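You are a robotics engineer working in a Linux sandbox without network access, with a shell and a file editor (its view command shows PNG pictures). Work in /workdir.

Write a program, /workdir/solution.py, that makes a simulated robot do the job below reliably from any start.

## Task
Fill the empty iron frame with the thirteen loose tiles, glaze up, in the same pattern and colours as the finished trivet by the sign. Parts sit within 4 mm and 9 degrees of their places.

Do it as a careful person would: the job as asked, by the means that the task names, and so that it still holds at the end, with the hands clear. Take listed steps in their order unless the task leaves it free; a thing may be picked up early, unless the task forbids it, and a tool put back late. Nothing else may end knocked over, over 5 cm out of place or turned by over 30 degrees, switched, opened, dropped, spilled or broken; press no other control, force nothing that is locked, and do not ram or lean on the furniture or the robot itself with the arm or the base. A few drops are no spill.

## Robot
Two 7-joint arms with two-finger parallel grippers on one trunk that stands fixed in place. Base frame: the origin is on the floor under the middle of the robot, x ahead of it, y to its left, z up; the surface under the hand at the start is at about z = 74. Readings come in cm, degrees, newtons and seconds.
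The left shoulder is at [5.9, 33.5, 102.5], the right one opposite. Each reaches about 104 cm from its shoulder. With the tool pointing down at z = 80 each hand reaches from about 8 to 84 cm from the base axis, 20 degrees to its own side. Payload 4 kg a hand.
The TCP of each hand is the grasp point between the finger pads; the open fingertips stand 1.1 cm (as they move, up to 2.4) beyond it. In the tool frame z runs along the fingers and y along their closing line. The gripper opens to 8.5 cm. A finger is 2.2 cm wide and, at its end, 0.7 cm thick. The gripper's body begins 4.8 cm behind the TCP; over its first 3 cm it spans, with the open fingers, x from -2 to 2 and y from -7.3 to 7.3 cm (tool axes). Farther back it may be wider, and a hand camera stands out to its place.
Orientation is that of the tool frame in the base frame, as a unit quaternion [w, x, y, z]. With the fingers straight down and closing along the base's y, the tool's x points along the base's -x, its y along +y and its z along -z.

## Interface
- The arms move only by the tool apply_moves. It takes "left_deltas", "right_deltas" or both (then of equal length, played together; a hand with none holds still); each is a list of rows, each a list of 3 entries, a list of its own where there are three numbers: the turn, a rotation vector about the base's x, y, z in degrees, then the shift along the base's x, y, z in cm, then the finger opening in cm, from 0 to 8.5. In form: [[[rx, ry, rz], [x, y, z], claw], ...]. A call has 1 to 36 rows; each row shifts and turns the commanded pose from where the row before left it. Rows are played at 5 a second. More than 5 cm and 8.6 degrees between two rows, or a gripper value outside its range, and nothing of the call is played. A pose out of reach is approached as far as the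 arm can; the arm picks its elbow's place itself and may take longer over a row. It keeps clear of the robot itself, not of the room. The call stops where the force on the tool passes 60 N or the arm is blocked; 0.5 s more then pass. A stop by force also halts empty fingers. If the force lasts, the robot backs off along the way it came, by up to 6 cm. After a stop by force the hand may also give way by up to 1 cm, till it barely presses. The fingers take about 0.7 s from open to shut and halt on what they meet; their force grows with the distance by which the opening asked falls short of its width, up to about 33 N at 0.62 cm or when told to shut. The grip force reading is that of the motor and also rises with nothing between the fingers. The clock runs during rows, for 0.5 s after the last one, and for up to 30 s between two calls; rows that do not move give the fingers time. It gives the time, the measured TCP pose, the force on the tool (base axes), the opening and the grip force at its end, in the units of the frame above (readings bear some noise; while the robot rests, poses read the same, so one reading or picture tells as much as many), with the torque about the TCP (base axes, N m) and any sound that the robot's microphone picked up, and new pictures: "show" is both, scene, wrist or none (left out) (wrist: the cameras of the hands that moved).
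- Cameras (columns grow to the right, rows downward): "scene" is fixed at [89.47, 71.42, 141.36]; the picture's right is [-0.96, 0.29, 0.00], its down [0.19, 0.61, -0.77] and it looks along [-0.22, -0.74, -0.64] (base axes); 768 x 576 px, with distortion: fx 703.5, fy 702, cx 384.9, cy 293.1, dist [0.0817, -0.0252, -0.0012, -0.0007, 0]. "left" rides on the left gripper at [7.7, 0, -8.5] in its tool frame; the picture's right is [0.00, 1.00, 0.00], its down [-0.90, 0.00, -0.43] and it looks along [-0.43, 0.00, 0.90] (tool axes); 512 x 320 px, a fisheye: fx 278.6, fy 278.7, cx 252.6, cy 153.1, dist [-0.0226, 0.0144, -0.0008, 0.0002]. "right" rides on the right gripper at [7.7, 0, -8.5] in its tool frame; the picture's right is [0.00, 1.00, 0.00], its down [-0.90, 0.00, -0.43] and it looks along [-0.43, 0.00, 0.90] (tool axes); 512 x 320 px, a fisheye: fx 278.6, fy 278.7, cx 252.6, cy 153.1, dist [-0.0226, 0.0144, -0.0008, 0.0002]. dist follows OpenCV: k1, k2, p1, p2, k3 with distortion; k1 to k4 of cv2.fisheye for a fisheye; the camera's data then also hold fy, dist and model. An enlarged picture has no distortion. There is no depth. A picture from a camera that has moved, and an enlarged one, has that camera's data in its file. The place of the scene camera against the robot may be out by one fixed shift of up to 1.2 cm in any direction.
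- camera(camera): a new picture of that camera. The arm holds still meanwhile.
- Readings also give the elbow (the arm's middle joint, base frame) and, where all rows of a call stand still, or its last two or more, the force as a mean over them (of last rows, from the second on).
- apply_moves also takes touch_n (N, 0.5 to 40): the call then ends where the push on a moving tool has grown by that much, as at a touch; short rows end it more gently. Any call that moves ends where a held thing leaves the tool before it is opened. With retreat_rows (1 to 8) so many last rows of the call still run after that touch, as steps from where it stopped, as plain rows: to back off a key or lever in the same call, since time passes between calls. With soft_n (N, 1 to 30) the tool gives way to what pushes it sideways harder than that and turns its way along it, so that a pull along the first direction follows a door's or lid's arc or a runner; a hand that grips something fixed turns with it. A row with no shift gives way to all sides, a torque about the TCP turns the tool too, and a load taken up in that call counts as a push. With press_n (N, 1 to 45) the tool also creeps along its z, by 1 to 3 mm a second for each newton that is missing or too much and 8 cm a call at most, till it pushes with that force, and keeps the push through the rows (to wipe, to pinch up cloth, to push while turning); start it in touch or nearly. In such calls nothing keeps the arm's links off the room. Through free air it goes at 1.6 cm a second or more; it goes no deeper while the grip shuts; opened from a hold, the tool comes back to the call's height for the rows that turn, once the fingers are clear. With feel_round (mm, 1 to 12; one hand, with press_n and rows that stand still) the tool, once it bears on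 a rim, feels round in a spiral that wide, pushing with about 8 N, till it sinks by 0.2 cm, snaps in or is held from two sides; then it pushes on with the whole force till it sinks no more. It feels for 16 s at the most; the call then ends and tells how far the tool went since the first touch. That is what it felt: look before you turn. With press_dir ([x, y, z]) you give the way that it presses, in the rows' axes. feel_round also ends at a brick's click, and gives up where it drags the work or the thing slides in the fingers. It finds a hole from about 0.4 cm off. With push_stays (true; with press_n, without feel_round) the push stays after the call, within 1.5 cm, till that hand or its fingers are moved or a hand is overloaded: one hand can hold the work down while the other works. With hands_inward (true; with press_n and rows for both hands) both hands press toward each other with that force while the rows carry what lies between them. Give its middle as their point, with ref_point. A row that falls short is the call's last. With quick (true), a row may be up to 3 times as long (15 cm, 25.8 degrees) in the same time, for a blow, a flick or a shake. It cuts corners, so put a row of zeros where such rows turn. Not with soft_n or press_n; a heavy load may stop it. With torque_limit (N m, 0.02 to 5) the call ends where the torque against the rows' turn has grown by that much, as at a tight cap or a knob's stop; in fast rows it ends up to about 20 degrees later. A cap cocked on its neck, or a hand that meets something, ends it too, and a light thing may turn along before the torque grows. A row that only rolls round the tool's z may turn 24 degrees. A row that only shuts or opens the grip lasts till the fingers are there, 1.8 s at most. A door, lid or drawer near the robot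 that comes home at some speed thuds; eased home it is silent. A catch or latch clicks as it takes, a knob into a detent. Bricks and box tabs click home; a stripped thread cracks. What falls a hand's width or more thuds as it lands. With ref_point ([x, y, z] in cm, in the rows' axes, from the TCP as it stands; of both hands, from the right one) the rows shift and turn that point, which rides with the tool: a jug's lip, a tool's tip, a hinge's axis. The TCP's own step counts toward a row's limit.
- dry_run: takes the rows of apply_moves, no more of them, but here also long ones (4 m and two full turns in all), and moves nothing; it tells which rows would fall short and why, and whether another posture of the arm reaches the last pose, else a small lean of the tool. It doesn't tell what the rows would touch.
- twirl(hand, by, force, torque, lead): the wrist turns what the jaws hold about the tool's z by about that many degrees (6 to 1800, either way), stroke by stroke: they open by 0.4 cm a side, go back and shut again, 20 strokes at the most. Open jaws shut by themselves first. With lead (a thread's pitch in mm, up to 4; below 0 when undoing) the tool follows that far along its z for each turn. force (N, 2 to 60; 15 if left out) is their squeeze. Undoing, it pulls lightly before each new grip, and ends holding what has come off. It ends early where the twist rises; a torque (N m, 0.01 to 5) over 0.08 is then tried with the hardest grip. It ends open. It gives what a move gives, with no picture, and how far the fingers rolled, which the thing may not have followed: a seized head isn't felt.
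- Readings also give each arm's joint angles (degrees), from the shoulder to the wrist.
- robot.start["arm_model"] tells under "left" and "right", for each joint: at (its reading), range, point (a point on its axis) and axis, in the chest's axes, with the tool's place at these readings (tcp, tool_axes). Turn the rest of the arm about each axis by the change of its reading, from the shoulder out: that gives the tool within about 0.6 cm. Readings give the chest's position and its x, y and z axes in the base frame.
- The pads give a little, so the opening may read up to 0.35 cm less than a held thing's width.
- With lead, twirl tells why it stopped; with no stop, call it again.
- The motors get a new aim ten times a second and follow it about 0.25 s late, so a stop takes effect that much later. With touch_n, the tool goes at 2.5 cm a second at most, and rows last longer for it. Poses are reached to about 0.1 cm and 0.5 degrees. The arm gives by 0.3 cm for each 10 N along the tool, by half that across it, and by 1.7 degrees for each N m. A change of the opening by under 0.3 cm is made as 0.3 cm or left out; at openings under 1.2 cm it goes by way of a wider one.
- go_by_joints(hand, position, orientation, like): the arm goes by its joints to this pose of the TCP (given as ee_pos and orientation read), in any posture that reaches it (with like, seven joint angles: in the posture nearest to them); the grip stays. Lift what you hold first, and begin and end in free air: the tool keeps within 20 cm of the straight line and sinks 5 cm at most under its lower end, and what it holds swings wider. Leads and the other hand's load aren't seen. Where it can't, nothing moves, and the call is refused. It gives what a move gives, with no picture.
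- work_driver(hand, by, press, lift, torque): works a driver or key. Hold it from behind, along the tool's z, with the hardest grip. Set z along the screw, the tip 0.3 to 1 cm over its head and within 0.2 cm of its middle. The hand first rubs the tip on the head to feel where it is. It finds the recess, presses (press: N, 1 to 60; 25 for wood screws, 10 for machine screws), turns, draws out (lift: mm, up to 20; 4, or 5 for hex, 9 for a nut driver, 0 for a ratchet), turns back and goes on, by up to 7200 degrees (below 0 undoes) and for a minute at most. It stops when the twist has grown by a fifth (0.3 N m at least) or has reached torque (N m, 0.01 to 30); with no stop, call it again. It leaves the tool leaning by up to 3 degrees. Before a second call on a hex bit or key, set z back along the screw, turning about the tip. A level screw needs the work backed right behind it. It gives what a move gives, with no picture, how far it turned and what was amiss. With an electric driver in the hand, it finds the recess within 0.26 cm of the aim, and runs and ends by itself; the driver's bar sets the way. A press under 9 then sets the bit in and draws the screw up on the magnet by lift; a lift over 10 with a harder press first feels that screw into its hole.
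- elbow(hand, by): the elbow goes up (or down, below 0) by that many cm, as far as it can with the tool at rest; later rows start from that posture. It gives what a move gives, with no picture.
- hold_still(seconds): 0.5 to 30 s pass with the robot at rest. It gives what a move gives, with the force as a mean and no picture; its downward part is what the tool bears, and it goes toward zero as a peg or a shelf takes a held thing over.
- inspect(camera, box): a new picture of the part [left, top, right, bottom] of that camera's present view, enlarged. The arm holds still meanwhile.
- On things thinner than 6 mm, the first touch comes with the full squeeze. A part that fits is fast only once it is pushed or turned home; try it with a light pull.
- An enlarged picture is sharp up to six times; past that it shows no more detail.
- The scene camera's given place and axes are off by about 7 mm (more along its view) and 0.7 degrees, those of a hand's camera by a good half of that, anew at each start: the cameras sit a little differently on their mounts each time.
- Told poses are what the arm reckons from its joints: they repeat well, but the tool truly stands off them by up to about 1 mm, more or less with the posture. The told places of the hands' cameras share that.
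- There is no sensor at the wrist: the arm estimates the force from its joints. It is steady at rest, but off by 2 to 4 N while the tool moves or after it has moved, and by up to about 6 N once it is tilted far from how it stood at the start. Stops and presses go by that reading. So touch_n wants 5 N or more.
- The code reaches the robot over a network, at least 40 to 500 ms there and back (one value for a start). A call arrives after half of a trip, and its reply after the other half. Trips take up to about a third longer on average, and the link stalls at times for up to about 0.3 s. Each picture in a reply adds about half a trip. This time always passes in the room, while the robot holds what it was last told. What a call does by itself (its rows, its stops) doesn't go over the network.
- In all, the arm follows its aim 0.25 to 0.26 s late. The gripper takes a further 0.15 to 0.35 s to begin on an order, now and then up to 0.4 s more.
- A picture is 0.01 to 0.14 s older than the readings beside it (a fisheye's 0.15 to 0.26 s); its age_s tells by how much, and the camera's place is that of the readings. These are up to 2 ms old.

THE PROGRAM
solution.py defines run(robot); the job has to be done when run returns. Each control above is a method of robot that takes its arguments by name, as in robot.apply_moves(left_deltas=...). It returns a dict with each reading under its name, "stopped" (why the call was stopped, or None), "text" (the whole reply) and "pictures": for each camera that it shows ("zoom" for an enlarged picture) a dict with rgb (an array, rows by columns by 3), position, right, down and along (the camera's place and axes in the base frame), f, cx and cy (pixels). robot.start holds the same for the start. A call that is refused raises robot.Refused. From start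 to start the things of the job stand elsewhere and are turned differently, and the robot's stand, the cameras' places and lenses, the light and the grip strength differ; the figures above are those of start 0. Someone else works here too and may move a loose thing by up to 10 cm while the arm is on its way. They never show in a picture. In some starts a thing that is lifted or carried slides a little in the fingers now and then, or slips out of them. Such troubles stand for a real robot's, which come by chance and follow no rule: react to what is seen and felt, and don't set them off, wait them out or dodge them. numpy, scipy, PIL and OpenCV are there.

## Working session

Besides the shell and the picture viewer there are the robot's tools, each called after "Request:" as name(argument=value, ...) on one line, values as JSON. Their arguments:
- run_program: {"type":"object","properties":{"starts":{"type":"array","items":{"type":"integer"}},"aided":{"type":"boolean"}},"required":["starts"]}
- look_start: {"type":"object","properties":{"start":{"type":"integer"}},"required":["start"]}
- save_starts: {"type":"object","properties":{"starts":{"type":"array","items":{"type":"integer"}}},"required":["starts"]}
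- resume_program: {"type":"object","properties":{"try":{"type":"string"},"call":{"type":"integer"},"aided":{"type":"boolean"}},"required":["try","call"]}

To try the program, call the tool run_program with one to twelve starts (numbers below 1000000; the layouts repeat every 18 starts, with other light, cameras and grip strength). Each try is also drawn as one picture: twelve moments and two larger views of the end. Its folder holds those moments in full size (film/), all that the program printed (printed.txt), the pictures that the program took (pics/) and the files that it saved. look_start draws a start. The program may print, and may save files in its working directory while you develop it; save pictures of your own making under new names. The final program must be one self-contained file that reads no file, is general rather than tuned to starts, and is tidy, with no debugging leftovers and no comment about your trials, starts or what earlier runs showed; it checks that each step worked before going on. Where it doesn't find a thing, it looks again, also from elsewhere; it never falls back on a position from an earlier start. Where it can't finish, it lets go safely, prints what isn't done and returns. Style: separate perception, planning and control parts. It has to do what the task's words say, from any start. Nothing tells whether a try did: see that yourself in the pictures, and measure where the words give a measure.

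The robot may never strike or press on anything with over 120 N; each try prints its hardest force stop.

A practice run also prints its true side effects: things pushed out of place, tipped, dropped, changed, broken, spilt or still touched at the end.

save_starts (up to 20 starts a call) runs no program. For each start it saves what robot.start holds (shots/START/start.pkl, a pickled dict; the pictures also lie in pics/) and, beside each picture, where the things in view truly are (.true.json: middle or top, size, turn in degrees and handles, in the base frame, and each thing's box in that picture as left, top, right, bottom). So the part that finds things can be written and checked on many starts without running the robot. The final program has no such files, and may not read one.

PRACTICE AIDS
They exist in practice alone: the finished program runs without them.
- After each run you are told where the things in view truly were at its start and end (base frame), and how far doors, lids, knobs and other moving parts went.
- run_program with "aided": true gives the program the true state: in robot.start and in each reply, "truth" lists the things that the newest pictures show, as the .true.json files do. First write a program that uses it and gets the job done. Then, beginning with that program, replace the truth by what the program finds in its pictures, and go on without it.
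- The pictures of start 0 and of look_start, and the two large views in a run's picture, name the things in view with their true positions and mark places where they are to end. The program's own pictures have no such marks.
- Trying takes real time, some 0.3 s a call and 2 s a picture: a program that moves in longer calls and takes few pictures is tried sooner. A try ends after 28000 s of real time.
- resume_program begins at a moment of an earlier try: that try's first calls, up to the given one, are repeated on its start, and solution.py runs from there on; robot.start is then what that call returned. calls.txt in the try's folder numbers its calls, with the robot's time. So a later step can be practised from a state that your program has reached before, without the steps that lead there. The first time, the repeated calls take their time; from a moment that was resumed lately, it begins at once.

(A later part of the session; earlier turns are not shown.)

```bash
cd /workdir && cat src/e_job.py
```

```text
# ======================================================================================
# The job
# ======================================================================================

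MAX_ROUNDS = 30
TRAVEL_HEIGHT = TABLE + 6.0
CARRY_HEIGHT = TABLE + MOSAIC_TOP + TILE_HEIGHT + 0.8

# Hand, place of its camera and heading. The first four cover the table; the others see it from elsewhere.
VIEWPOINTS = (("left", (76, 20, 111), 0), ("left", (52, 20, 111), 0), ("right", (52, -17, 111), 0),
              ("right", (76, -17, 111), 0), ("right", (64, -34, 108), -20), ("right", (38, -12, 108), 0),
              ("right", (66, -4, 112), 20), ("left", (38, 16, 108), 0), ("left", (64, 36, 108), 20),
              ("left", (80, 8, 106), -20))
# Where the camera stands over the frame's middle.
FRAME_VIEWS = ((-3.0, 0.0, 21.0), (-6.0, 5.5, 21.0), (3.0, -5.5, 21.0))
# Turn from the outward heading, lean, and place of the TCP from a tile, along the heading, across it and up.
CALIBRATION_VIEWS = ((0, 0, (0, -3, 4.5)), (90, 0, (0, 0, 6)), (0, 25, (-2, 5, 11)), (-90, 0, (0, 0, 6)))


class Job:
    def __init__(self, robot):
        self.arms = {side: Arm(robot, side) for side in ("left", "right")}
        self.arm = self.arms["left"]
        self.scene = Scene()
        self.planner = Planner(self.scene, {side: arm.reach for side, arm in self.arms.items()})
        self.move = None

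    # ---------------------------------------------------------------------------- hands

    def park(self, arm):
        home = rigid(tool_rotation(0, 0), (42.0, 40.0 * arm.sign, 98.0))
        if apart(arm.tool, home) > 2.0:
            arm.travel(home)

    def use(self, side):
        """Work with one arm, with the other out of its way."""
        if side != self.arm.side:
            self.park(self.arm)
            self.arm = self.arms[side]
        return self.arm

    def rise(self):
        if self.arm.fingertip_height() < TRAVEL_HEIGHT - 0.5:
            self.arm.travel(self.arm.with_fingertips_at(self.arm.tool, TRAVEL_HEIGHT), stride=1.5)

    # ---------------------------------------------------------------------------- looking

    def look_at_table(self, side, eye, heading):
        arm = self.use(side)
        arm.travel(tool_for_eye(eye, heading, 25), claw=8.5)
        view = arm.look(np.append(eye[:2] + polar(8.0, heading), TABLE), 30.0)
        return view, sight_tiles(view, view.middle_at(TABLE + TILE_HEIGHT), 30.0, 0.2)

    def calibrate(self, side):
        """Learn the table's height by touching a petal, and the camera's place by seeing it from four sides."""
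        for viewpoint in sorted((point for point in VIEWPOINTS if point[0] == side), key=lambda point: abs(point[1][0] - 55)):
            view, tiles = self.look_at_table(*viewpoint)
            arm, stars = self.arm, [tile.pose for tile in tiles if tile.shape is STAR]
            petals = [tile for tile in tiles if tile.shape is PETAL and all(apart(tile.pose, star) > 6.0 for star in stars)
                      and np.linalg.norm(tile.pose[:2, 3] - arm.reach.shoulder[:2]) < 68]
            for tile in sorted(petals, key=lambda tile: np.linalg.norm(tile.pose[:2, 3] - (60.0, 12.0 * arm.sign)))[:2]:
                if self.calibrate_on(arm, tile):
                    return
        raise Setback(f"the {side} hand found no tile to set its camera by")

    def calibrate_on(self, arm, tile):
        outward = arm.reach.outward(tile.pose[:3, 3])
        arm.travel(rigid(tool_rotation(outward, 0), tile.pose[:3, 3] + [0, 0, 7]), claw=6.0)
        tile.pose = locate_tile(arm.look(tile.pose[:3, 3], 6.0), tile, 2.5)
        if tile.pose is None:
            return False
        arm.travel(rigid(tool_rotation(outward, 0), tile.pose[:3, 3] + [0, 0, 5]), claw=0.0)
        touched = not arm.feel_to(raised(arm.tool, -3.6), stride=0.25)
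        lift = TABLE + TILE_HEIGHT - arm.fingertip_height()
        arm.travel(raised(arm.tool, 4.0))
        if not touched:
            return False
        arm.lift, arm.tool = arm.lift + lift, raised(arm.tool, lift)
        tile.pose = levelled(tile.pose, TABLE + TILE_HEIGHT)
        views, poses = [], []
        for twist, lean, offset in CALIBRATION_VIEWS:
            heading = outward + twist * arm.sign
            arm.travel(rigid(tool_rotation(heading, lean), tile.pose[:3, 3] + turn([0, 0, heading]) @ offset), claw=8.5)
            views.append(arm.look(tile.pose[:3, 3], 4.8))
            poses.append(locate_tile(views[-1], tile, 2.0))
            if poses[-1] is None:
                return False
        arm.mount, worst = solve_mount(views, poses, TABLE + TILE_HEIGHT)
        arm.calibrated = worst < 4.0
        self.rise()
        return arm.calibrated

    def measure_frame(self, guess, radius, offset=FRAME_VIEWS[0]):
        """Note the frame's pose as the hand at work sees it from above; gives that view, or None."""
        arm = self.arm
        for _ in range(2):
            eye = guess[:3, 3] + offset
            arm.travel(tool_for_eye(eye, arm.reach.outward(eye), 25), claw=8.5)
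            view = arm.look(guess[:3, 3], 12.5)
            frame = locate_frame(view, guess, radius)
            if frame is None or apart(frame, self.scene.trivet) < 10.0:
                return None
            if apart(frame, guess) < 3.0:
                self.scene.frame = frame
                return view
            guess = frame
        return None

    def read_frame(self, guess, offset):
        """Note the frame's pose and its filled slots; gives the tiles astray on it, or None if it is not there."""
        scene, view, strays = self.scene, self.measure_frame(guess, 11.0, offset), []
        if view is None:
            return None
        for tile in sight_tiles(view, transform(scene.frame, [0.0, 0.0, MOSAIC_TOP - FRAME_RIM + 0.3]), 9.0, 0.15):
            tile.pose = locate_lying(view, tile, 0.5)
            if tile.pose is not None and within_frame(scene.frame, tile.pose, 1.0):
                slots = [slot for slot in scene.slots if slot.takes(tile) and slot.holds(scene.frame, tile.pose)]
                for slot in slots:
                    slot.filled = True
                strays += [] if slots else [tile]
        return strays

    def survey(self):
        """Look round until the trivet, the frame and every tile are accounted for, or no new view is left."""
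        scene, sightings, frames, strays = self.scene, [], [], None
        for slot in scene.slots:
            slot.filled = False
        frame_views = iter(FRAME_VIEWS)
        scene.loose = []
        if scene.frame is not None:
            strays = self.read_frame(scene.frame, next(frame_views))
        viewpoints = sorted(VIEWPOINTS[:4], key=lambda point: point[0] != self.arm.side) + list(VIEWPOINTS[4:])
        for count, viewpoint in enumerate(viewpoints):
            if strays is not None:
                if count in (4, 7):
                    strays += self.read_frame(scene.frame, next(frame_views, FRAME_VIEWS[0])) or []
                scene.loose = distinct(strays + [
                    tile for tile in sorted(sightings, key=lambda tile: -tile.score)
                    if not within_frame(scene.frame, tile.pose) and not within_frame(scene.trivet, tile.pose, 1.5)])
                if not scene.unseen():
                    return
            view, tiles = self.look_at_table(*viewpoint)
            sightings += tiles
            for trivet, colours in read_trivets(view, [tile.pose for tile in tiles if tile.shape is STAR]):
                if scene.frame is None or apart(trivet, scene.frame) > 11.0:
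                    scene.trivet, scene.slots = trivet, scene.slots or make_slots(colours)
            if strays is None:
                frames += match_outline(view, FRAME, "iron", view.middle_at(TABLE + FRAME_RIM), 28.0, 0.3)
            while strays is None and scene.trivet is not None and frames:
                frames.sort(key=lambda hit: hit[0])
                score, guess = frames.pop()
                if score > 0.5 and apart(guess, scene.trivet) > 10.0:
                    strays = self.read_frame(guess, FRAME_VIEWS[0])
        if strays is None:
            raise Setback("the frame or the finished trivet is not in view")

    # ---------------------------------------------------------------------------- moving a tile

    def pick(self, move):
        arm, tile = self.use(move.side), move.tile
        above = arm.with_fingertips_at(tile.pose @ move.grip, max(TRAVEL_HEIGHT, tile.pose[2, 3] + 3.5))
        arm.travel(above, claw=8.5)
        pose = locate_lying(arm.look(tile.pose[:3, 3], tile.shape.radius + 1.5), tile)
        if pose is None:
            raise Setback(f"the {tile} is not where it was")
        tile.pose, tool = pose, pose @ move.grip
        arm.travel(raised(tool, 2.3), stride=0.8, claw=move.pinch.width + 2 * FINGER_ROOM)
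        if not arm.feel_to(tool):
            raise Setback(f"the fingers met something on their way to the {tile}")
        arm.set_claw(move.pinch.width - SQUEEZE)
        if abs(arm.opening - move.pinch.width) > 0.3:
            raise Setback(f"the fingers did not close on the {tile} as they should")

    def carry(self, move, goal):
        """Lift the tile just over the mosaic's height and bring it over a goal."""
        arm, tile = self.arm, move.tile
        height = max(CARRY_HEIGHT, tile.pose[2, 3] + TILE_HEIGHT + 0.8)
        arm.travel(raised(arm.tool, height - tile.pose[2, 3]), stride=1.0)
        arm.travel(levelled(goal, height) @ move.grip, stride=3.0)
        if not arm.holds():
            raise Setback(f"the {tile} slipped out of the fingers")

    def see_grip(self, move):
        """Where the tile really sits in the fingers."""
        arm = self.arm
        held = replace(move.tile, pose=arm.tool @ np.linalg.inv(move.grip))
        pose = locate_tile(arm.look(held.pose[:3, 3], held.shape.radius + 1.0), held, 0.7)
        if pose is None or tilt_of(pose) > 8.0:
            raise Setback(f"the {held} does not sit well in the fingers")
        move.grip = np.linalg.inv(pose if tilt_of(pose) > 2.5 else levelled(pose, pose[2, 3])) @ arm.tool

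    def let_down(self, move, goal):
        """Lower the tile to a goal, as far as there is room for the fingers, and let go."""
        arm = self.arm
        tool = goal @ move.grip
        tool = raised(tool, max(0.0, CLEARANCE - Relief(self.scene, move.tile).headroom(tool, move.pinch.width)))
        for height in (1.85, 1.3):
            if move.slot and not arm.feel_to(raised(goal @ move.grip, height), stride=0.25):
                raise Setback(f"the {move.tile} met something over its place")
        arm.feel_to(tool, stride=0.25)
        if arm.tool[2, 3] - tool[2, 3] > 0.3:
            raise Setback(f"the {move.tile} did not go down into its place")
        arm.set_claw(move.pinch.width + FINGER_ROOM)
        self.rise()

    def place(self, move):
        scene, arm, tile = self.scene, self.use(move.side), move.tile
        planned_frame = scene.frame
        if self.measure_frame(planned_frame, 1.0) is None:
            raise Setback("the frame is not where it was")
        goal = scene.frame @ np.linalg.inv(planned_frame) @ move.spot
        self.pick(move)
        self.carry(move, goal)
        if not frame_stands_at(arm.look(scene.frame[:3, 3], 11.0), scene.frame):
            raise Setback("the frame has moved")
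        self.see_grip(move)
        self.let_down(move, goal)
        tile.pose = goal
        pose = locate_lying(arm.look(goal[:3, 3], tile.shape.radius + 1.5), tile, 0.6)
        if pose is None or not move.slot.holds(scene.frame, pose):
            raise Setback(f"the {tile} does not lie well in its place")
        move.slot.filled = True
        scene.loose.remove(tile)

    def set_aside(self, move):
        self.pick(move)
        self.carry(move, move.spot)
        self.see_grip(move)
        self.let_down(move, move.spot)
        move.tile.pose = move.spot

    def recover(self):
        """Get the hand empty and up: what it still holds goes onto a free spot of the table."""
        arm, move = self.arm, self.move
        if move is not None:
            self.planner.failures[move.side, move.pinch] += 1
            aside = self.planner.onto_table(move) if arm.holds() else None
            if aside is not None:
                tool = aside.spot @ move.grip
                height = CARRY_HEIGHT + 0.5 - aside.spot[2, 3]
                arm.travel(raised(arm.tool, max(tool[2, 3] + height - arm.tool[2, 3], 0.0)), stride=1.0)
                arm.travel(raised(tool, height), stride=3.0)
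                arm.feel_to(tool)
            if arm.opening < move.pinch.width + 0.5:
                arm.set_claw(move.pinch.width + FINGER_ROOM)
        self.rise()
        self.move = None

    # ---------------------------------------------------------------------------- the whole

    def work_round(self):
        """Survey the table, then move tiles while that holds good; tells whether there was anything to do."""
        for side in ("right", "left"):
            if not self.arms[side].calibrated:
                self.calibrate(side)
        self.survey()
        moves = 0
        while (move := self.planner.next_move(self.arm.side)) is not None:
            self.move, moves = move, moves + 1
            astray = within_frame(self.scene.frame, move.tile.pose, 1.0)
            if move.slot:
                self.place(move)
            else:
                self.set_aside(move)
            self.move = None
            if astray or moves > 25:
                break
        return moves > 0

    def work(self):
        for _ in range(MAX_ROUNDS):
            try:
                if not self.work_round():
                    break
            except Setback as setback:
                print(f"Setback: {setback}.")
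                try:
                    self.recover()
                except Setback as setback:
                    print(f"Setback: {setback}.")
                    self.recover()
        self.park(self.arm)
        missing = [f"{slot.colour} {slot.shape.name}" for slot in self.scene.open_slots()]
        print("Done." if self.scene.slots and not missing else f"Not done. Not in place: {', '.join(missing) or 'all tiles'}.")


def run(robot):
    Job(robot).work()
```

```bash
cd /workdir && ls runs; for k in 0 1 2 10; do echo "== $k"; grep -E "^(MOVE|NO MOVE|SURVEY|PRINT)" runs/008_start$k/log.txt | cut -c1-230; done
```

```text
002_start0
003_start0
004_start0
005_start0
006_start1
006_start11
006_start12
006_start16
006_start2
006_start4
006_start6
006_start8
007_start0
007_start1
008_start0
008_start1
008_start10
008_start2
== 0
SURVEY
SURVEYED frame (67.86 4.98 76.30 yaw 89.9 tilt 0.0) trivet (94.25 -3.65 76.30 yaw 61.9 tilt 0.0) open 13 loose 13 unseen 0
MOVE white corner (78.44 -25.67 75.60 yaw 99.5 tilt 0.0) right lean 12 pinch -90 w 1.93 cost 1.3 SLOT (63.04 0.19 77.00 yaw 179.9 tilt 0.0)
MOVE white corner (64.84 -32.67 75.60 yaw -149.3 tilt 0.0) right lean 12 pinch 90 w 1.93 cost 1.3 SLOT (72.80 0.16 77.00 yaw -90.2 tilt 0.0)
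MOVE white corner (57.93 35.72 75.60 yaw 70.2 tilt 0.0) left lean 0 pinch -90 w 1.93 cost 0.1 SLOT (63.22 9.81 77.00 yaw 89.8 tilt 0.0)
MOVE white corner (85.21 16.38 75.60 yaw 20.5 tilt 0.0) left lean 20 pinch 0 w 1.93 cost 2.3 SLOT (72.66 9.82 77.00 yaw -0.1 tilt 0.0)
MOVE yellow star (79.04 -8.67 75.60 yaw 0.0 tilt 0.0) right lean 16 pinch 22 w 5.43 cost 1.5 SLOT (67.84 5.00 77.00 yaw -0.1 tilt 0.0)
MOVE blue petal (59.24 -18.27 75.60 yaw 103.7 tilt 0.0) right lean 0 pinch 202 w 3.66 cost 0.7 SLOT (64.84 1.85 77.00 yaw -135.2 tilt 0.0)
MOVE blue petal (66.73 19.32 75.60 yaw 54.9 tilt 0.0) left lean 0 pinch -22 w 3.66 cost 0.8 SLOT (71.17 8.15 77.00 yaw 44.8 tilt 0.0)
MOVE blue petal (69.13 31.72 75.60 yaw -30.5 tilt 0.0) left lean 8 pinch 23 w 3.66 cost 0.7 SLOT (70.99 1.85 77.00 yaw -45.1 tilt 0.0)
MOVE blue petal (67.44 -10.27 75.60 yaw 97.6 tilt 0.0) left lean 16 pinch 202 w 3.66 cost 1.4 SLOT (64.71 8.12 77.00 yaw 134.9 tilt 0.0)
MOVE green petal (50.64 -7.07 75.60 yaw 115.9 tilt 0.0) left lean 0 pinch 202 w 3.66 cost 0.1 SLOT (67.83 9.44 77.00 yaw 89.9 tilt 0.0)
MOVE green petal (58.13 21.12 75.60 yaw 12.2 tilt 0.0) left lean 8 pinch -22 w 3.66 cost 0.7 SLOT (72.29 4.97 77.00 yaw -0.1 tilt 0.0)
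MOVE green petal (81.13 23.92 75.60 yaw -176.9 tilt 0.0) left lean 16 pinch -202 w 3.66 cost 1.3 SLOT (63.39 4.99 77.00 yaw 179.8 tilt 0.0)
MOVE green petal (70.04 -19.07 75.60 yaw 42.7 tilt 0.0) right lean 0 pinch 23 w 3.66 cost 1.5 SLOT (67.80 0.50 77.00 yaw -90.1 tilt 0.0)
NO MOVE; open 0 loose []
SURVEY
SURVEYED frame (68.01 4.99 76.30 yaw 89.8 tilt 0.0) trivet (94.25 -3.65 76.30 yaw 61.9 tilt 0.0) open 5 loose 5 unseen 0
NO MOVE; open 5 loose ['blue petal(71.38 8.30 76.50 yaw 44.5 tilt 1.3)', 'blue petal(71.32 1.84 76.75 yaw -46.1 tilt 5.3)', 'green petal(68.09 0.45 76.89 yaw -90.5 tilt 5.5)', 'green petal(63.53 5.23 77.27 yaw 179.0 tilt 6.2)', 'g
PRINT Not done. Not in place: green petal, green petal, green petal, blue petal, blue petal.
== 1
SURVEY
SURVEYED frame (64.29 5.01 76.30 yaw 12.3 tilt 0.0) trivet (94.25 11.15 76.30 yaw 73.1 tilt 0.0) open 13 loose 13 unseen 0
MOVE white corner (55.19 -29.59 75.60 yaw 175.6 tilt 0.0) right lean 0 pinch 180 w 1.93 cost 0.0 SLOT (60.62 -0.70 77.00 yaw -167.7 tilt 0.0)
MOVE white corner (82.09 -18.45 75.60 yaw 102.4 tilt 0.0) right lean 20 pinch -90 w 1.93 cost 1.8 SLOT (58.55 8.68 77.00 yaw 102.3 tilt 0.0)
MOVE white corner (55.25 35.23 75.60 yaw 117.1 tilt 0.0) left lean 0 pinch -90 w 1.93 cost 0.4 SLOT (67.96 10.75 77.00 yaw 12.3 tilt 0.0)
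MOVE white corner (80.20 12.97 75.60 yaw 2.9 tilt 0.0) left lean 16 pinch 0 w 1.93 cost 1.5 SLOT (69.94 1.59 77.00 yaw -77.2 tilt 0.0)
MOVE yellow star (87.09 -3.05 75.60 yaw 33.8 tilt 0.0) right lean 35 pinch -22 w 5.43 cost 3.1 ASIDE (70.00 -30.00 75.60 yaw 25.7 tilt 0.0)
MOVE yellow star (70.00 -30.00 75.60 yaw 25.7 tilt 0.0) right lean 4 pinch -22 w 5.43 cost 0.4 SLOT (64.20 5.13 77.00 yaw 57.8 tilt 0.0)
MOVE blue petal (53.19 -15.39 75.60 yaw 97.6 tilt 0.0) right lean 0 pinch 202 w 3.66 cost 0.6 SLOT (61.84 1.25 77.00 yaw -122.8 tilt 0.0)
MOVE blue petal (68.59 -10.79 75.60 yaw 54.9 tilt 0.0) right lean 0 pinch -22 w 3.66 cost 0.7 SLOT (60.52 7.45 77.00 yaw 147.3 tilt 0.0)
MOVE blue petal (66.85 32.83 75.60 yaw -61.0 tilt 0.0) left lean 4 pinch 23 w 3.66 cost 0.5 SLOT (68.02 2.59 77.00 yaw -32.7 tilt 0.0)
MOVE blue petal (69.05 21.83 75.60 yaw 79.3 tilt 0.0) left lean 0 pinch -22 w 3.66 cost 0.5 SLOT (66.55 8.94 77.00 yaw 57.9 tilt 0.0)
PRINT Setback: the left arm was stopped: stopped in row 5 (left hand): the held thing left the tool; the commanded pose is now the measured one.
SURVEY
SURVEYED frame (64.20 5.14 76.30 yaw 12.9 tilt 0.0) trivet (94.28 11.20 76.30 yaw 73.1 tilt 0.0) open 7 loose 8 unseen 0
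MOVE blue petal (68.95 22.13 75.60 yaw 85.4 tilt 0.0) left lean 0 pinch 202 w 3.66 cost 0.7 SLOT (66.57 8.91 77.00 yaw 57.9 tilt 0.0)
NO MOVE; open 6 loose ['blue petal(68.06 2.85 76.72 yaw -31.6 tilt 4.8)', 'blue petal(60.42 7.35 76.85 yaw 151.3 tilt 6.3)', 'green petal(60.20 4.16 75.04 yaw -163.8 tilt 14.5)', 'green petal(76.15 30.53 75.60 yaw -146.4 tilt 0.0)
SURVEY
SURVEYED frame (64.20 5.16 76.30 yaw 12.8 tilt 0.0) trivet (94.27 11.21 76.30 yaw 73.1 tilt 0.0) open 6 loose 7 unseen 0
NO MOVE; open 6 loose ['blue petal(68.03 2.86 76.75 yaw -31.9 tilt 4.8)', 'blue petal(60.40 7.38 76.94 yaw 151.3 tilt 7.6)', 'green petal(60.16 4.19 75.33 yaw -162.0 tilt 18.2)', 'green petal(75.85 30.34 75.60 yaw -146.4 tilt 0.0)
PRINT Not done. Not in place: green petal, green petal, blue petal, green petal, green petal, blue petal.
== 2
SURVEY
SURVEYED frame (67.26 3.72 76.30 yaw 86.4 tilt 0.0) trivet (93.22 -2.91 76.30 yaw 73.1 tilt 0.0) open 13 loose 13 unseen 0
MOVE white corner (75.83 -19.46 75.60 yaw 96.6 tilt 0.0) right lean 8 pinch -90 w 1.93 cost 1.1 SLOT (62.17 -0.77 77.00 yaw 176.4 tilt 0.0)
PRINT Setback: the right arm was stopped: stopped in row 5 (right hand): the held thing left the tool; the commanded pose is now the measured one.
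SURVEY
SURVEYED frame (67.25 3.74 76.30 yaw 86.4 tilt 0.0) trivet (93.19 -2.95 76.30 yaw 73.1 tilt 0.0) open 13 loose 13 unseen 0
MOVE white corner (61.09 40.28 75.60 yaw 76.1 tilt 0.0) left lean 0 pinch -90 w 1.93 cost 0.1 SLOT (62.76 8.83 77.00 yaw 86.4 tilt 0.0)
PRINT Setback: the white corner does not lie well in its place.
SURVEY
SURVEYED frame (67.23 3.72 76.30 yaw 86.5 tilt 0.0) trivet (93.10 -2.98 76.30 yaw 73.1 tilt 0.0) open 12 loose 12 unseen 0
MOVE white corner (68.85 -33.23 75.60 yaw -155.1 tilt 0.0) right lean 8 pinch 90 w 1.93 cost 1.1 SLOT (71.72 -1.37 77.00 yaw -93.5 tilt 0.0)
MOVE white corner (76.25 -19.23 75.60 yaw 99.5 tilt 0.0) right lean 0 pinch 180 w 1.93 cost 1.3 SLOT (61.94 -0.70 77.00 yaw 176.3 tilt 0.0)
MOVE white corner (81.19 16.69 75.60 yaw 11.7 tilt 0.0) left lean 16 pinch 0 w 1.93 cost 1.4 SLOT (72.17 8.23 77.00 yaw -3.7 tilt 0.0)
MOVE yellow star (77.05 -11.23 75.60 yaw 5.6 tilt 0.0) right lean 12 pinch 22 w 5.43 cost 1.1 SLOT (67.22 3.68 77.00 yaw -3.6 tilt 0.0)
MOVE blue petal (50.25 -17.23 75.60 yaw 122.0 tilt 0.0) right lean 0 pinch 202 w 3.66 cost 0.3 SLOT (63.72 0.80 77.00 yaw -138.7 tilt 0.0)
MOVE blue petal (64.45 -10.03 75.60 yaw 67.1 tilt 0.0) right lean 0 pinch -22 w 3.66 cost 1.1 SLOT (64.12 7.11 77.00 yaw 131.3 tilt 0.0)
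MOVE blue petal (68.78 20.94 75.60 yaw 24.4 tilt 0.0) left lean 0 pinch -22 w 3.66 cost 0.6 SLOT (70.36 6.69 77.00 yaw 41.4 tilt 0.0)
MOVE blue petal (63.38 29.34 75.60 yaw -42.7 tilt 0.0) left lean 8 pinch 23 w 3.66 cost 0.8 SLOT (70.17 0.37 77.00 yaw -48.6 tilt 0.0)
MOVE green petal (54.18 -8.66 75.60 yaw 128.1 tilt 0.0) left lean 0 pinch -202 w 3.66 cost 0.1 SLOT (62.82 4.01 77.00 yaw 176.5 tilt 0.0)
MOVE green petal (53.18 16.34 75.60 yaw 0.0 tilt 0.0) left lean 8 pinch -22 w 3.66 cost 0.7 SLOT (71.67 3.43 77.00 yaw -3.6 tilt 0.0)
MOVE green petal (78.58 23.74 75.60 yaw 158.6 tilt 0.0) left lean 12 pinch 202 w 3.66 cost 1.2 SLOT (67.49 8.15 77.00 yaw 86.4 tilt 0.0)
MOVE green petal (67.45 -18.03 75.60 yaw 42.7 tilt 0.0) right lean 0 pinch 23 w 3.66 cost 1.2 SLOT (66.94 -0.72 77.00 yaw -93.6 tilt 0.0)
NO MOVE; open 0 loose []
SURVEY
SURVEYED frame (67.05 3.77 76.30 yaw 86.3 tilt 0.0) trivet (93.10 -2.98 76.30 yaw 73.1 tilt 0.0) open 8 loose 8 unseen 0
NO MOVE; open 8 loose ['blue petal(63.74 0.65 76.44 yaw -139.0 tilt 4.0)', 'blue petal(70.15 0.33 76.58 yaw -48.7 tilt 1.8)', 'blue petal(70.66 6.74 76.72 yaw 39.7 tilt 11.9)', 'blue petal(64.14 7.11 76.62 yaw 133.1 tilt 2.6)', 'g
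PRINT Not done. Not in place: green petal, blue petal, green petal, blue petal, green petal, blue petal, green petal, blue petal.
== 10
PRINT Setback: the right hand found no tile to set its camera by.
SURVEY
SURVEYED frame (64.92 6.35 76.30 yaw 0.8 tilt 0.0) trivet (95.61 7.95 76.30 yaw 11.2 tilt 0.0) open 13 loose 13 unseen 0
MOVE white corner (55.81 -31.07 75.60 yaw -166.8 tilt 0.0) right lean 0 pinch 180 w 1.93 cost 0.1 SLOT (60.18 1.49 77.00 yaw -179.2 tilt 0.0)
MOVE white corner (52.94 28.86 75.60 yaw 120.0 tilt 0.0) left lean 0 pinch -90 w 1.93 cost 0.1 SLOT (60.08 11.09 77.00 yaw 90.8 tilt 0.0)
MOVE white corner (82.82 16.69 75.60 yaw 0.0 tilt 0.0) left lean 16 pinch 0 w 1.93 cost 1.5 SLOT (69.55 10.98 77.00 yaw 0.7 tilt 0.0)
MOVE white corner (92.02 -12.21 75.60 yaw 152.2 tilt 0.0) right lean 50 pinch 180 w 1.93 cost 5.1 ASIDE (62.00 -14.00 75.60 yaw -160.8 tilt 0.0)
PRINT Setback: the white corner does not sit well in the fingers.
SURVEY
SURVEYED frame (64.85 6.13 76.30 yaw 0.8 tilt 0.0) trivet (95.78 7.69 76.30 yaw 11.2 tilt 0.0) open 10 loose 10 unseen 0
MOVE white corner (61.88 -13.91 75.60 yaw -161.0 tilt 0.0) left lean 8 pinch 90 w 1.93 cost 0.8 SLOT (69.71 1.39 77.00 yaw -89.2 tilt 0.0)
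MOVE yellow star (78.04 -13.33 75.60 yaw 28.1 tilt 0.0) right lean 12 pinch -22 w 5.43 cost 1.2 SLOT (64.82 6.07 77.00 yaw 45.7 tilt 0.0)
MOVE blue petal (66.13 -4.92 75.60 yaw 97.6 tilt 0.0) right lean 0 pinch 202 w 3.66 cost 0.6 SLOT (61.83 3.14 77.00 yaw -134.3 tilt 0.0)
PRINT Setback: the right arm fell short of its goal.
SURVEY
SURVEYED frame (64.85 6.10 76.30 yaw 0.8 tilt 0.0) trivet (95.67 7.64 76.30 yaw 11.2 tilt 0.0) open 8 loose 8 unseen 0
MOVE blue petal (66.90 19.45 75.60 yaw 48.8 tilt 0.0) left lean 0 pinch -22 w 3.66 cost 0.2 SLOT (67.95 9.29 77.00 yaw 45.8 tilt 0.0)
MOVE blue petal (70.90 28.65 75.60 yaw -61.0 tilt 0.0) left lean 4 pinch 23 w 3.66 cost 0.4 SLOT (68.04 3.02 77.00 yaw -44.3 tilt 0.0)
MOVE blue petal (51.46 -14.39 75.60 yaw 79.3 tilt 0.0) left lean 0 pinch -202 w 3.66 cost 0.6 SLOT (61.76 2.91 77.00 yaw -134.3 tilt 0.0)
MOVE blue petal (66.10 -4.95 75.60 yaw 97.6 tilt 0.0) left lean 8 pinch 202 w 3.66 cost 0.8 SLOT (61.66 9.21 77.00 yaw 135.7 tilt 0.0)
MOVE green petal (49.66 -5.39 75.60 yaw 152.5 tilt 0.0) left lean 0 pinch -202 w 3.66 cost 0.0 SLOT (60.42 6.08 77.00 yaw -179.3 tilt 0.0)
PRINT Setback: the left arm was stopped: stopped in row 5 (left hand): the held thing left the tool; the commanded pose is now the measured one.
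SURVEY
SURVEYED frame (64.88 6.12 76.30 yaw 0.7 tilt 0.0) trivet (95.78 7.72 76.30 yaw 11.2 tilt 0.0) open 6 loose 6 unseen 0
NO MOVE; open 6 loose ['blue petal(68.03 9.35 77.03 yaw 44.7 tilt 9.8)', 'blue petal(61.65 2.88 76.60 yaw -132.7 tilt 5.3)', 'green petal(61.01 6.13 75.70 yaw -177.7 tilt 10.0)', 'green petal(78.07 29.71 75.60 yaw 176.9 tilt 0.0)'
PRINT Not done. Not in place: green petal, blue petal, green petal, green petal, blue petal, green petal.
```

```bash
cd /workdir && grep -n -B22 -A6 "^PRINT Setback" runs/008_start10/log.txt | cut -c1-260
```

```text
50-  [43] t=98.0 feel_to<calibrate_on r [63.6, -10.2, 78.0] err [-0.03, -0.04, 0.18] [0.0, 0.0, 0.0] w=0.0 F=[-0.5, -0.3, 4.6] 
51-  [44] t=99.3 travel<calibrate_on r [63.6, -10.2, 81.9] err [0.05, 0.04, -0.08] [0.0, 0.0, 0.0] w=0.0 F=[-1.1, -0.6, 0.5] 
52-  [45] t=101.3 travel<calibrate_on r [50.8, -14.9, 82.5] err [-0.09, -0.03, -0.14] [-0.1, -0.2, 0.2] w=6.01 F=[-0.6, -0.3, 1.0] 
53-  [46] picture 11 calibrate_on f=694
54-    locate_tile blue petal (51.34 -14.77 76.36 yaw 79.4 tilt 0.1) from (50.88 -14.86 75.60 yaw 79.3 tilt 0.0) 1.00/1.00 0.36/1.00 1.00/1.00
55-  [47] t=103.7 travel<calibrate_on r [51.3, -14.8, 81.4] err [-0.01, 0.02, 0.04] [-0.1, 0.4, 0.0] w=0.0 F=[-0.1, 0.4, 0.3] 
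56-  [48] t=107.7 feel_to<calibrate_on r [51.4, -14.8, 78.0] err [0.12, -0.03, 0.19] [0.1, -0.3, 0.0] w=0.0 F=[-1.8, 0.2, 5.0] 
57-  [49] t=109.0 travel<calibrate_on r [51.3, -14.7, 81.8] err [-0.12, 0.06, -0.16] [-0.0, 0.1, -0.0] w=0.0 F=[-0.6, 0.3, 0.0] 
58-  [50] t=111.7 travel<look_at_table r [72.7, -17.0, 100.0] err [0.06, 0.04, 0.01] [-0.2, 0.0, -0.0] w=8.53 F=[-1.4, 0.8, 0.6] 
59-  [51] picture 12 look_at_table f=274
60-  [52] t=116.3 travel<calibrate_on r [62.7, -10.0, 82.6] err [-0.05, -0.05, -0.04] [0.1, 0.0, -0.3] w=6.05 F=[0.8, 0.9, 1.3] 
61-  [53] picture 13 calibrate_on f=701
62-    locate_tile blue petal (63.54 -10.19 76.34 yaw 89.8 tilt 0.5) from (62.79 -9.95 75.60 yaw 91.5 tilt 0.0) 0.43/1.00 0.64/1.00 1.00/1.00
63-  [54] t=118.8 travel<calibrate_on r [63.6, -10.1, 81.4] err [0.02, 0.06, 0.02] [0.1, 0.2, 0.2] w=0.0 F=[0.3, -0.2, 0.8] 
64-  [55] t=122.7 feel_to<calibrate_on r [63.6, -10.2, 77.8] err [0.0, -0.04, 0.0] [0.0, 0.0, 0.0] w=0.0 F=[-1.1, 1.0, -0.2] 
65-  [56] t=124.0 travel<calibrate_on r [63.6, -10.2, 81.7] err [-0.01, 0.0, -0.03] [0.0, 0.0, 0.0] w=0.0 F=[-0.3, 0.9, -0.4] 
66-  [57] t=126.0 travel<calibrate_on r [65.8, -23.4, 82.6] err [-0.02, -0.01, 0.04] [-0.2, -0.4, -0.0] w=5.98 F=[0.6, -0.1, 0.0] 
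67-  [58] picture 14 calibrate_on f=705
68-    locate_tile green petal (66.43 -23.20 76.39 yaw 27.5 tilt 0.5) from (65.79 -23.35 75.60 yaw 24.4 tilt 0.0) 1.00/1.00 1.00/1.00 0.43/1.00
69-  [59] t=128.3 travel<calibrate_on r [66.5, -23.2, 81.4] err [0.04, -0.01, 0.01] [0.1, 0.0, -0.0] w=0.0 F=[0.6, -0.8, 0.8] 
70-  [60] t=132.3 feel_to<calibrate_on r [66.5, -23.2, 78.0] err [0.05, 0.03, 0.2] [0.0, 0.0, 0.0] w=0.0 F=[-1.7, 0.6, 4.6] 
71-  [61] t=133.7 travel<calibrate_on r [66.4, -23.2, 81.8] err [-0.08, -0.04, -0.16] [0.0, 0.0, 0.0] w=0.0 F=[-0.1, -0.3, 0.2] 
72:PRINT Setback: the right hand found no tile to set its camera by.
73-  [62] t=135.0 travel<rise r [66.5, -23.2, 82.3] err [0.06, 0.0, -0.07] [0.0, 0.0, 0.0] w=0.0 F=[-0.9, 0.6, 1.0] 
74-  [63] t=137.6 travel<look_at_table r [48.5, -17.0, 100.0] err [-0.07, 0.02, -0.04] [0.2, -0.1, -0.1] w=8.53 F=[-0.4, -0.8, 1.1] 
75-  [64] picture 15 look_at_table f=274
76-  [65] t=142.5 travel<calibrate_on r [65.7, -4.8, 82.7] err [0.04, -0.02, 0.07] [-0.4, 0.0, -0.0] w=6.05 F=[-1.3, -0.7, 0.0] 
77-  [66] picture 16 calibrate_on f=704
78-    locate_tile blue petal (66.21 -5.03 76.31 yaw 94.8 tilt 0.6) from (65.69 -4.78 75.60 yaw 97.6 tilt 0.0) 0.57/1.00 0.39/1.00 1.00/1.00
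--
224-  [176] picture 53 place f=315
225-  [177] picture 54 see_grip f=444
226-    locate_tile white corner (69.60 10.82 79.54 yaw 1.1 tilt 4.8) from (69.53 10.90 79.35 yaw 0.6 tilt 0.2) 0.86/1.00 0.86/1.00
227-  [178] t=359.9 feel_to<let_down l [67.8, 12.4, 80.5] err [0.03, 0.07, 0.01] [0.1, -0.1, 0.3] w=1.91 F=[-0.4, 0.0, 1.8] 
228-  [179] t=361.4 feel_to<let_down l [67.8, 12.3, 80.0] err [0.02, -0.02, -0.02] [0.2, -0.1, -0.1] w=1.91 F=[-1.3, 0.0, 2.1] 
229-  [180] t=363.1 feel_to<let_down l [67.7, 12.2, 79.2] err [0.0, -0.05, 0.1] [0.2, -0.2, -0.1] w=1.91 F=[0.4, -0.4, 3.8] 
230-  [181] t=364.7 set_claw<let_down l [67.7, 12.3, 79.1]  w=2.63 F=[0.5, -1.0, 2.2] 
231-  [182] t=366.4 travel<rise l [67.7, 12.3, 82.8] err [-0.03, 0.02, 0.05] [-0.1, -0.0, -0.0] w=2.63 F=[-1.1, -0.8, 1.0] 
232-  [183] picture 55 place f=569
233-    locate_tile white corner (69.40 10.90 77.02 yaw 0.5 tilt 1.5) from (69.57 10.96 77.00 yaw 0.7 tilt 0.0) 1.00/1.00 1.00/1.00
234-MOVE white corner (92.02 -12.21 75.60 yaw 152.2 tilt 0.0) right lean 50 pinch 180 w 1.93 cost 5.1 ASIDE (62.00 -14.00 75.60 yaw -160.8 tilt 0.0)
235-  [184] t=370.8 travel<park l [41.9, 40.0, 98.0] err [-0.07, -0.04, -0.05] [0.2, 0.1, 0.1] w=2.63 F=[-1.2, -2.2, 0.6] 
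236-  [185] t=375.1 travel<pick r [91.7, -13.3, 82.4] err [-0.01, 0.05, 0.03] [0.2, -0.0, 0.2] w=8.53 F=[-0.7, -1.3, 1.0] 
237-  [186] picture 56 pick f=572
238-    locate_tile white corner (92.20 -12.23 75.77 yaw 152.5 tilt 0.5) from (92.02 -12.21 75.60 yaw 152.2 tilt 0.0) 1.00/1.00 1.00/1.00
239-  [187] t=377.9 travel<pick r [91.9, -13.4, 78.9] err [-0.02, 0.02, 0.01] [0.3, -0.1, -0.2] w=3.35 F=[-1.1, -1.7, 0.6] 
240-  [188] t=380.1 feel_to<pick r [92.0, -13.4, 76.5] err [0.02, -0.01, -0.05] [-0.2, -0.0, -0.2] w=3.35 F=[-0.9, -0.7, 1.1] 
241-  [189] t=382.3 set_claw<pick r [91.9, -13.4, 76.6]  w=1.91 F=[-1.3, -0.9, 1.1] 
242-  [190] t=384.2 travel<carry r [92.0, -13.5, 80.3] err [0.01, -0.04, -0.06] [-0.0, -0.1, 0.0] w=1.91 F=[-1.8, -1.1, 0.1] 
243-  [191] t=388.4 travel<carry r [62.6, -14.9, 80.5] err [-0.03, 0.09, 0.12] [-0.3, 0.0, 0.1] w=1.91 F=[-1.0, 0.7, -0.9] 
244-  [192] picture 57 see_grip f=413
245-    locate_tile white corner (62.11 -13.70 80.43 yaw -160.1 tilt 22.0) from (61.97 -13.91 79.52 yaw -160.7 tilt 0.3) 0.97/0.53 0.74/0.59
246:PRINT Setback: the white corner does not sit well in the fingers.
247-  [193] t=390.7 travel<recover r [62.6, -14.9, 80.8] err [-0.02, -0.02, -0.04] [-0.0, 0.1, 0.0] w=1.91 F=[0.0, -0.3, -0.2] 
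248-  [194] t=392.1 travel<recover r [62.7, -15.0, 80.9] err [0.03, 0.01, -0.02] [0.3, -0.0, 0.1] w=1.91 F=[-0.6, 0.0, 1.4] 
249-  [195] t=395.2 feel_to<recover r [62.7, -15.0, 76.6] err [0.0, -0.02, 0.01] [-0.3, 0.0, 0.2] w=1.91 F=[-0.7, 0.7, 1.5] 
250-  [196] t=397.0 set_claw<recover r [62.7, -15.0, 76.6]  w=2.63 F=[-0.5, 0.6, 1.6] 
251-  [197] t=398.9 travel<rise r [62.7, -15.0, 82.4] err [0.02, 0.03, 0.01] [0.1, -0.1, 0.1] w=2.63 F=[-0.2, 0.8, -0.5] 
252-SURVEY
--
303-  [232] picture 70 pick f=906
304-    locate_tile yellow star (78.27 -13.31 75.62 yaw 24.5 tilt 0.1) from (78.04 -13.33 75.60 yaw 28.1 tilt 0.0) 1.00/1.00 1.00/1.00
305-  [233] t=472.3 travel<pick r [78.1, -13.3, 79.1] err [0.04, 0.01, 0.07] [0.1, 0.1, 0.3] w=6.91 F=[-1.3, 0.7, -0.8] 
306-  [234] t=474.4 feel_to<pick r [78.0, -13.3, 76.7] err [-0.06, 0.05, -0.04] [-0.1, -0.3, -0.2] w=6.91 F=[-1.5, -0.4, 0.4] 
307-  [235] t=476.0 set_claw<pick r [78.0, -13.3, 76.7]  w=5.44 F=[-1.6, -0.9, 0.9] 
308-  [236] t=477.9 travel<carry r [78.0, -13.3, 80.5] err [0.02, -0.02, 0.03] [0.0, 0.0, 0.0] w=5.44 F=[-0.9, -0.7, -1.2] 
309-  [237] t=480.6 travel<carry r [64.7, 6.2, 80.5] err [-0.04, -0.0, 0.03] [-0.1, -0.1, -0.2] w=5.44 F=[-1.7, -1.1, -0.1] 
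310-  [238] picture 71 place f=282
311-  [239] picture 72 see_grip f=710
312-    locate_tile yellow star (64.98 6.38 79.42 yaw 45.8 tilt 0.6) from (64.90 6.32 79.43 yaw 45.6 tilt 0.1) 1.00/1.00 1.00/1.00
313-  [240] t=483.2 feel_to<let_down r [64.7, 6.2, 79.9] err [0.04, -0.02, -0.02] [0.0, -0.0, 0.1] w=5.44 F=[-1.0, -0.5, -0.4] 
314-  [241] t=484.8 feel_to<let_down r [64.6, 6.2, 79.4] err [-0.04, 0.01, -0.06] [0.0, -0.0, 0.1] w=5.44 F=[-1.5, -0.3, -0.8] 
315-  [242] t=486.7 feel_to<let_down r [64.6, 6.2, 78.1] err [-0.03, 0.01, 0.02] [0.0, -0.0, 0.1] w=5.44 F=[-1.8, -0.7, -0.3] 
316-  [243] t=488.2 set_claw<let_down r [64.7, 6.2, 78.1]  w=6.12 F=[-1.8, -0.7, 0.0] 
317-  [244] t=490.0 travel<rise r [64.7, 6.2, 82.1] err [0.07, 0.03, -0.01] [0.0, 0.0, 0.0] w=6.12 F=[-0.9, -0.9, -0.7] 
318-  [245] picture 73 place f=870
319-    locate_tile yellow star (64.88 6.35 76.98 yaw 45.8 tilt 0.3) from (64.94 6.32 77.00 yaw 45.7 tilt 0.0) 1.00/1.00 1.00/1.00
320-MOVE blue petal (66.13 -4.92 75.60 yaw 97.6 tilt 0.0) right lean 0 pinch 202 w 3.66 cost 0.6 SLOT (61.83 3.14 77.00 yaw -134.3 tilt 0.0)
321-  [246] t=492.4 travel<measure_frame r [59.2, 4.3, 86.4] err [-0.03, -0.04, -0.01] [-0.2, 0.1, 0.1] w=8.53 F=[-0.7, -0.1, -1.1] 
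322-  [247] picture 74 measure_frame f=362
323-    locate_frame (64.91 6.38 76.30 yaw 0.7 tilt 0.0) from (64.94 6.32 76.30 yaw 0.7 tilt 0.0) 0.99/1.00 0.99/1.00
324-  [248] t=495.3 travel<pick r [62.0, 0.6, 84.2] err [-4.41, 5.71, 3.09] [-8.1, -13.2, 56.8] w=8.53 F=[-0.6, 1.6, -0.4] right hand out of reach, approached as far as the arm can: row 6 (row 6: joint 7 at its end (1 is at the shoul
325:PRINT Setback: the right arm fell short of its goal.
326-SURVEY
327-  [249] t=497.4 travel<measure_frame r [59.1, 4.5, 86.5] err [-0.06, 0.06, 0.09] [0.3, -0.2, 0.2] w=8.53 F=[0.7, -0.1, -1.0] 
328-  [250] picture 75 measure_frame f=366
329-    locate_frame (64.95 6.36 76.30 yaw 0.7 tilt 0.0) from (64.91 6.38 76.30 yaw 0.7 tilt 0.0) 0.99/1.00 0.99/1.00
330-    locate_tile white corner (69.48 11.16 76.99 yaw -0.2 tilt 1.3) from (69.30 11.01 77.30 yaw 0.0 tilt 0.0) 1.00/1.00 1.00/1.00
331-    locate_tile white corner (69.85 1.59 76.91 yaw -88.7 tilt 0.7) from (69.60 1.71 77.30 yaw -89.5 tilt 0.0) 1.00/1.00 1.00/1.00
--
431-  [322] picture 98 place f=275
432-  [323] picture 99 see_grip f=845
433-    locate_tile blue petal (61.62 9.24 79.39 yaw 135.9 tilt 0.2) from (61.70 9.29 79.38 yaw 135.9 tilt 0.3) 0.93/1.00 0.54/0.93 0.93/1.00
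434-  [324] t=626.5 feel_to<let_down l [62.0, 9.4, 80.6] err [-0.01, -0.04, 0.03] [-0.0, -0.1, 0.1] w=3.64 F=[-0.8, -1.3, 2.0] 
435-  [325] t=628.0 feel_to<let_down l [61.9, 9.5, 80.0] err [-0.04, 0.06, -0.04] [-0.0, -0.1, 0.1] w=3.64 F=[0.2, -0.9, 2.7] 
436-  [326] t=629.3 feel_to<let_down l [62.0, 9.3, 79.6] err [0.02, -0.08, 0.01] [-0.1, -0.1, -0.3] w=3.64 F=[0.3, -0.9, 2.3] 
437-  [327] t=630.9 set_claw<let_down l [62.0, 9.3, 79.6]  w=4.32 F=[0.3, -1.0, 2.5] 
438-  [328] t=632.4 travel<rise l [62.0, 9.3, 82.4] err [-0.02, -0.01, -0.02] [0.0, 0.0, 0.0] w=4.32 F=[0.0, -2.0, 1.6] 
439-  [329] picture 100 place f=978
440-    locate_tile blue petal (61.69 9.21 76.96 yaw 137.2 tilt 0.7) from (61.68 9.25 77.00 yaw 135.7 tilt 0.0) 1.00/1.00 1.00/1.00 1.00/1.00
441-MOVE green petal (49.66 -5.39 75.60 yaw 152.5 tilt 0.0) left lean 0 pinch -202 w 3.66 cost 0.0 SLOT (60.42 6.08 77.00 yaw -179.3 tilt 0.0)
442-  [330] t=635.8 travel<measure_frame l [58.8, 7.7, 86.5] err [-0.02, 0.04, 0.06] [0.1, -0.0, 0.1] w=8.53 F=[0.4, -1.4, 1.8] 
443-  [331] picture 101 measure_frame f=372
444-    locate_frame (64.86 6.13 76.30 yaw 0.7 tilt 0.0) from (64.87 6.14 76.30 yaw 0.7 tilt 0.0) 1.00/1.00 1.00/1.00
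445-  [332] t=638.5 travel<pick l [49.7, -5.7, 81.1] err [-0.01, 0.03, -0.04] [0.1, -0.0, -0.1] w=8.53 F=[-1.6, -1.9, 1.5] 
446-  [333] picture 102 pick f=973
447-    locate_tile green petal (49.54 -5.69 75.65 yaw 149.2 tilt 0.3) from (49.66 -5.39 75.60 yaw 152.5 tilt 0.0) 1.00/1.00 1.00/1.00
448-  [334] t=640.6 travel<pick l [49.6, -6.1, 79.6] err [0.02, -0.05, 0.01] [0.1, 0.2, 0.1] w=5.04 F=[-1.8, -0.4, 1.8] 
449-  [335] t=642.7 feel_to<pick l [49.6, -6.0, 77.4] err [0.05, 0.05, 0.12] [-0.4, -0.1, 0.1] w=5.04 F=[-0.2, -1.1, 2.1] 
450-  [336] t=644.3 set_claw<pick l [49.6, -6.0, 77.4]  w=3.64 F=[-0.3, -1.1, 2.0] 
451-  [337] t=646.2 travel<carry l [49.5, -6.0, 81.2] err [-0.07, 0.0, -0.01] [0.0, 0.0, 0.0] w=3.64 F=[0.3, -0.1, 0.5] 
452-  [338] t=648.0 travel<carry l [58.6, 3.4, 81.1] err [-2.07, -2.39, 0.02] [-0.3, 0.3, -6.2] w=2.92 F=[-1.8, -1.2, 0.6] stopped in row 5 (left hand): the held thing left the tool; the commanded pose is now the measured one
453:PRINT Setback: the left arm was stopped: stopped in row 5 (left hand): the held thing left the tool; the commanded pose is now the measured one.
454-  [339] t=649.9 set_claw<recover l [58.6, 3.4, 81.2]  w=4.32 F=[-2.1, -1.0, 0.6] 
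455-  [340] t=651.2 travel<rise l [58.6, 3.5, 82.3] err [-0.03, 0.03, 0.01] [0.0, 0.0, 0.0] w=4.32 F=[-1.4, -0.9, 0.7] 
456-SURVEY
457-  [341] t=653.2 travel<measure_frame l [58.7, 7.6, 86.4] err [-0.08, -0.04, -0.05] [0.0, -0.0, -0.3] w=8.53 F=[1.0, -1.6, 3.2] 
458-  [342] picture 103 measure_frame f=370
459-    locate_frame (64.88 6.12 76.30 yaw 0.7 tilt 0.0) from (64.86 6.13 76.30 yaw 0.7 tilt 0.0) 1.00/1.00 1.00/1.00
```

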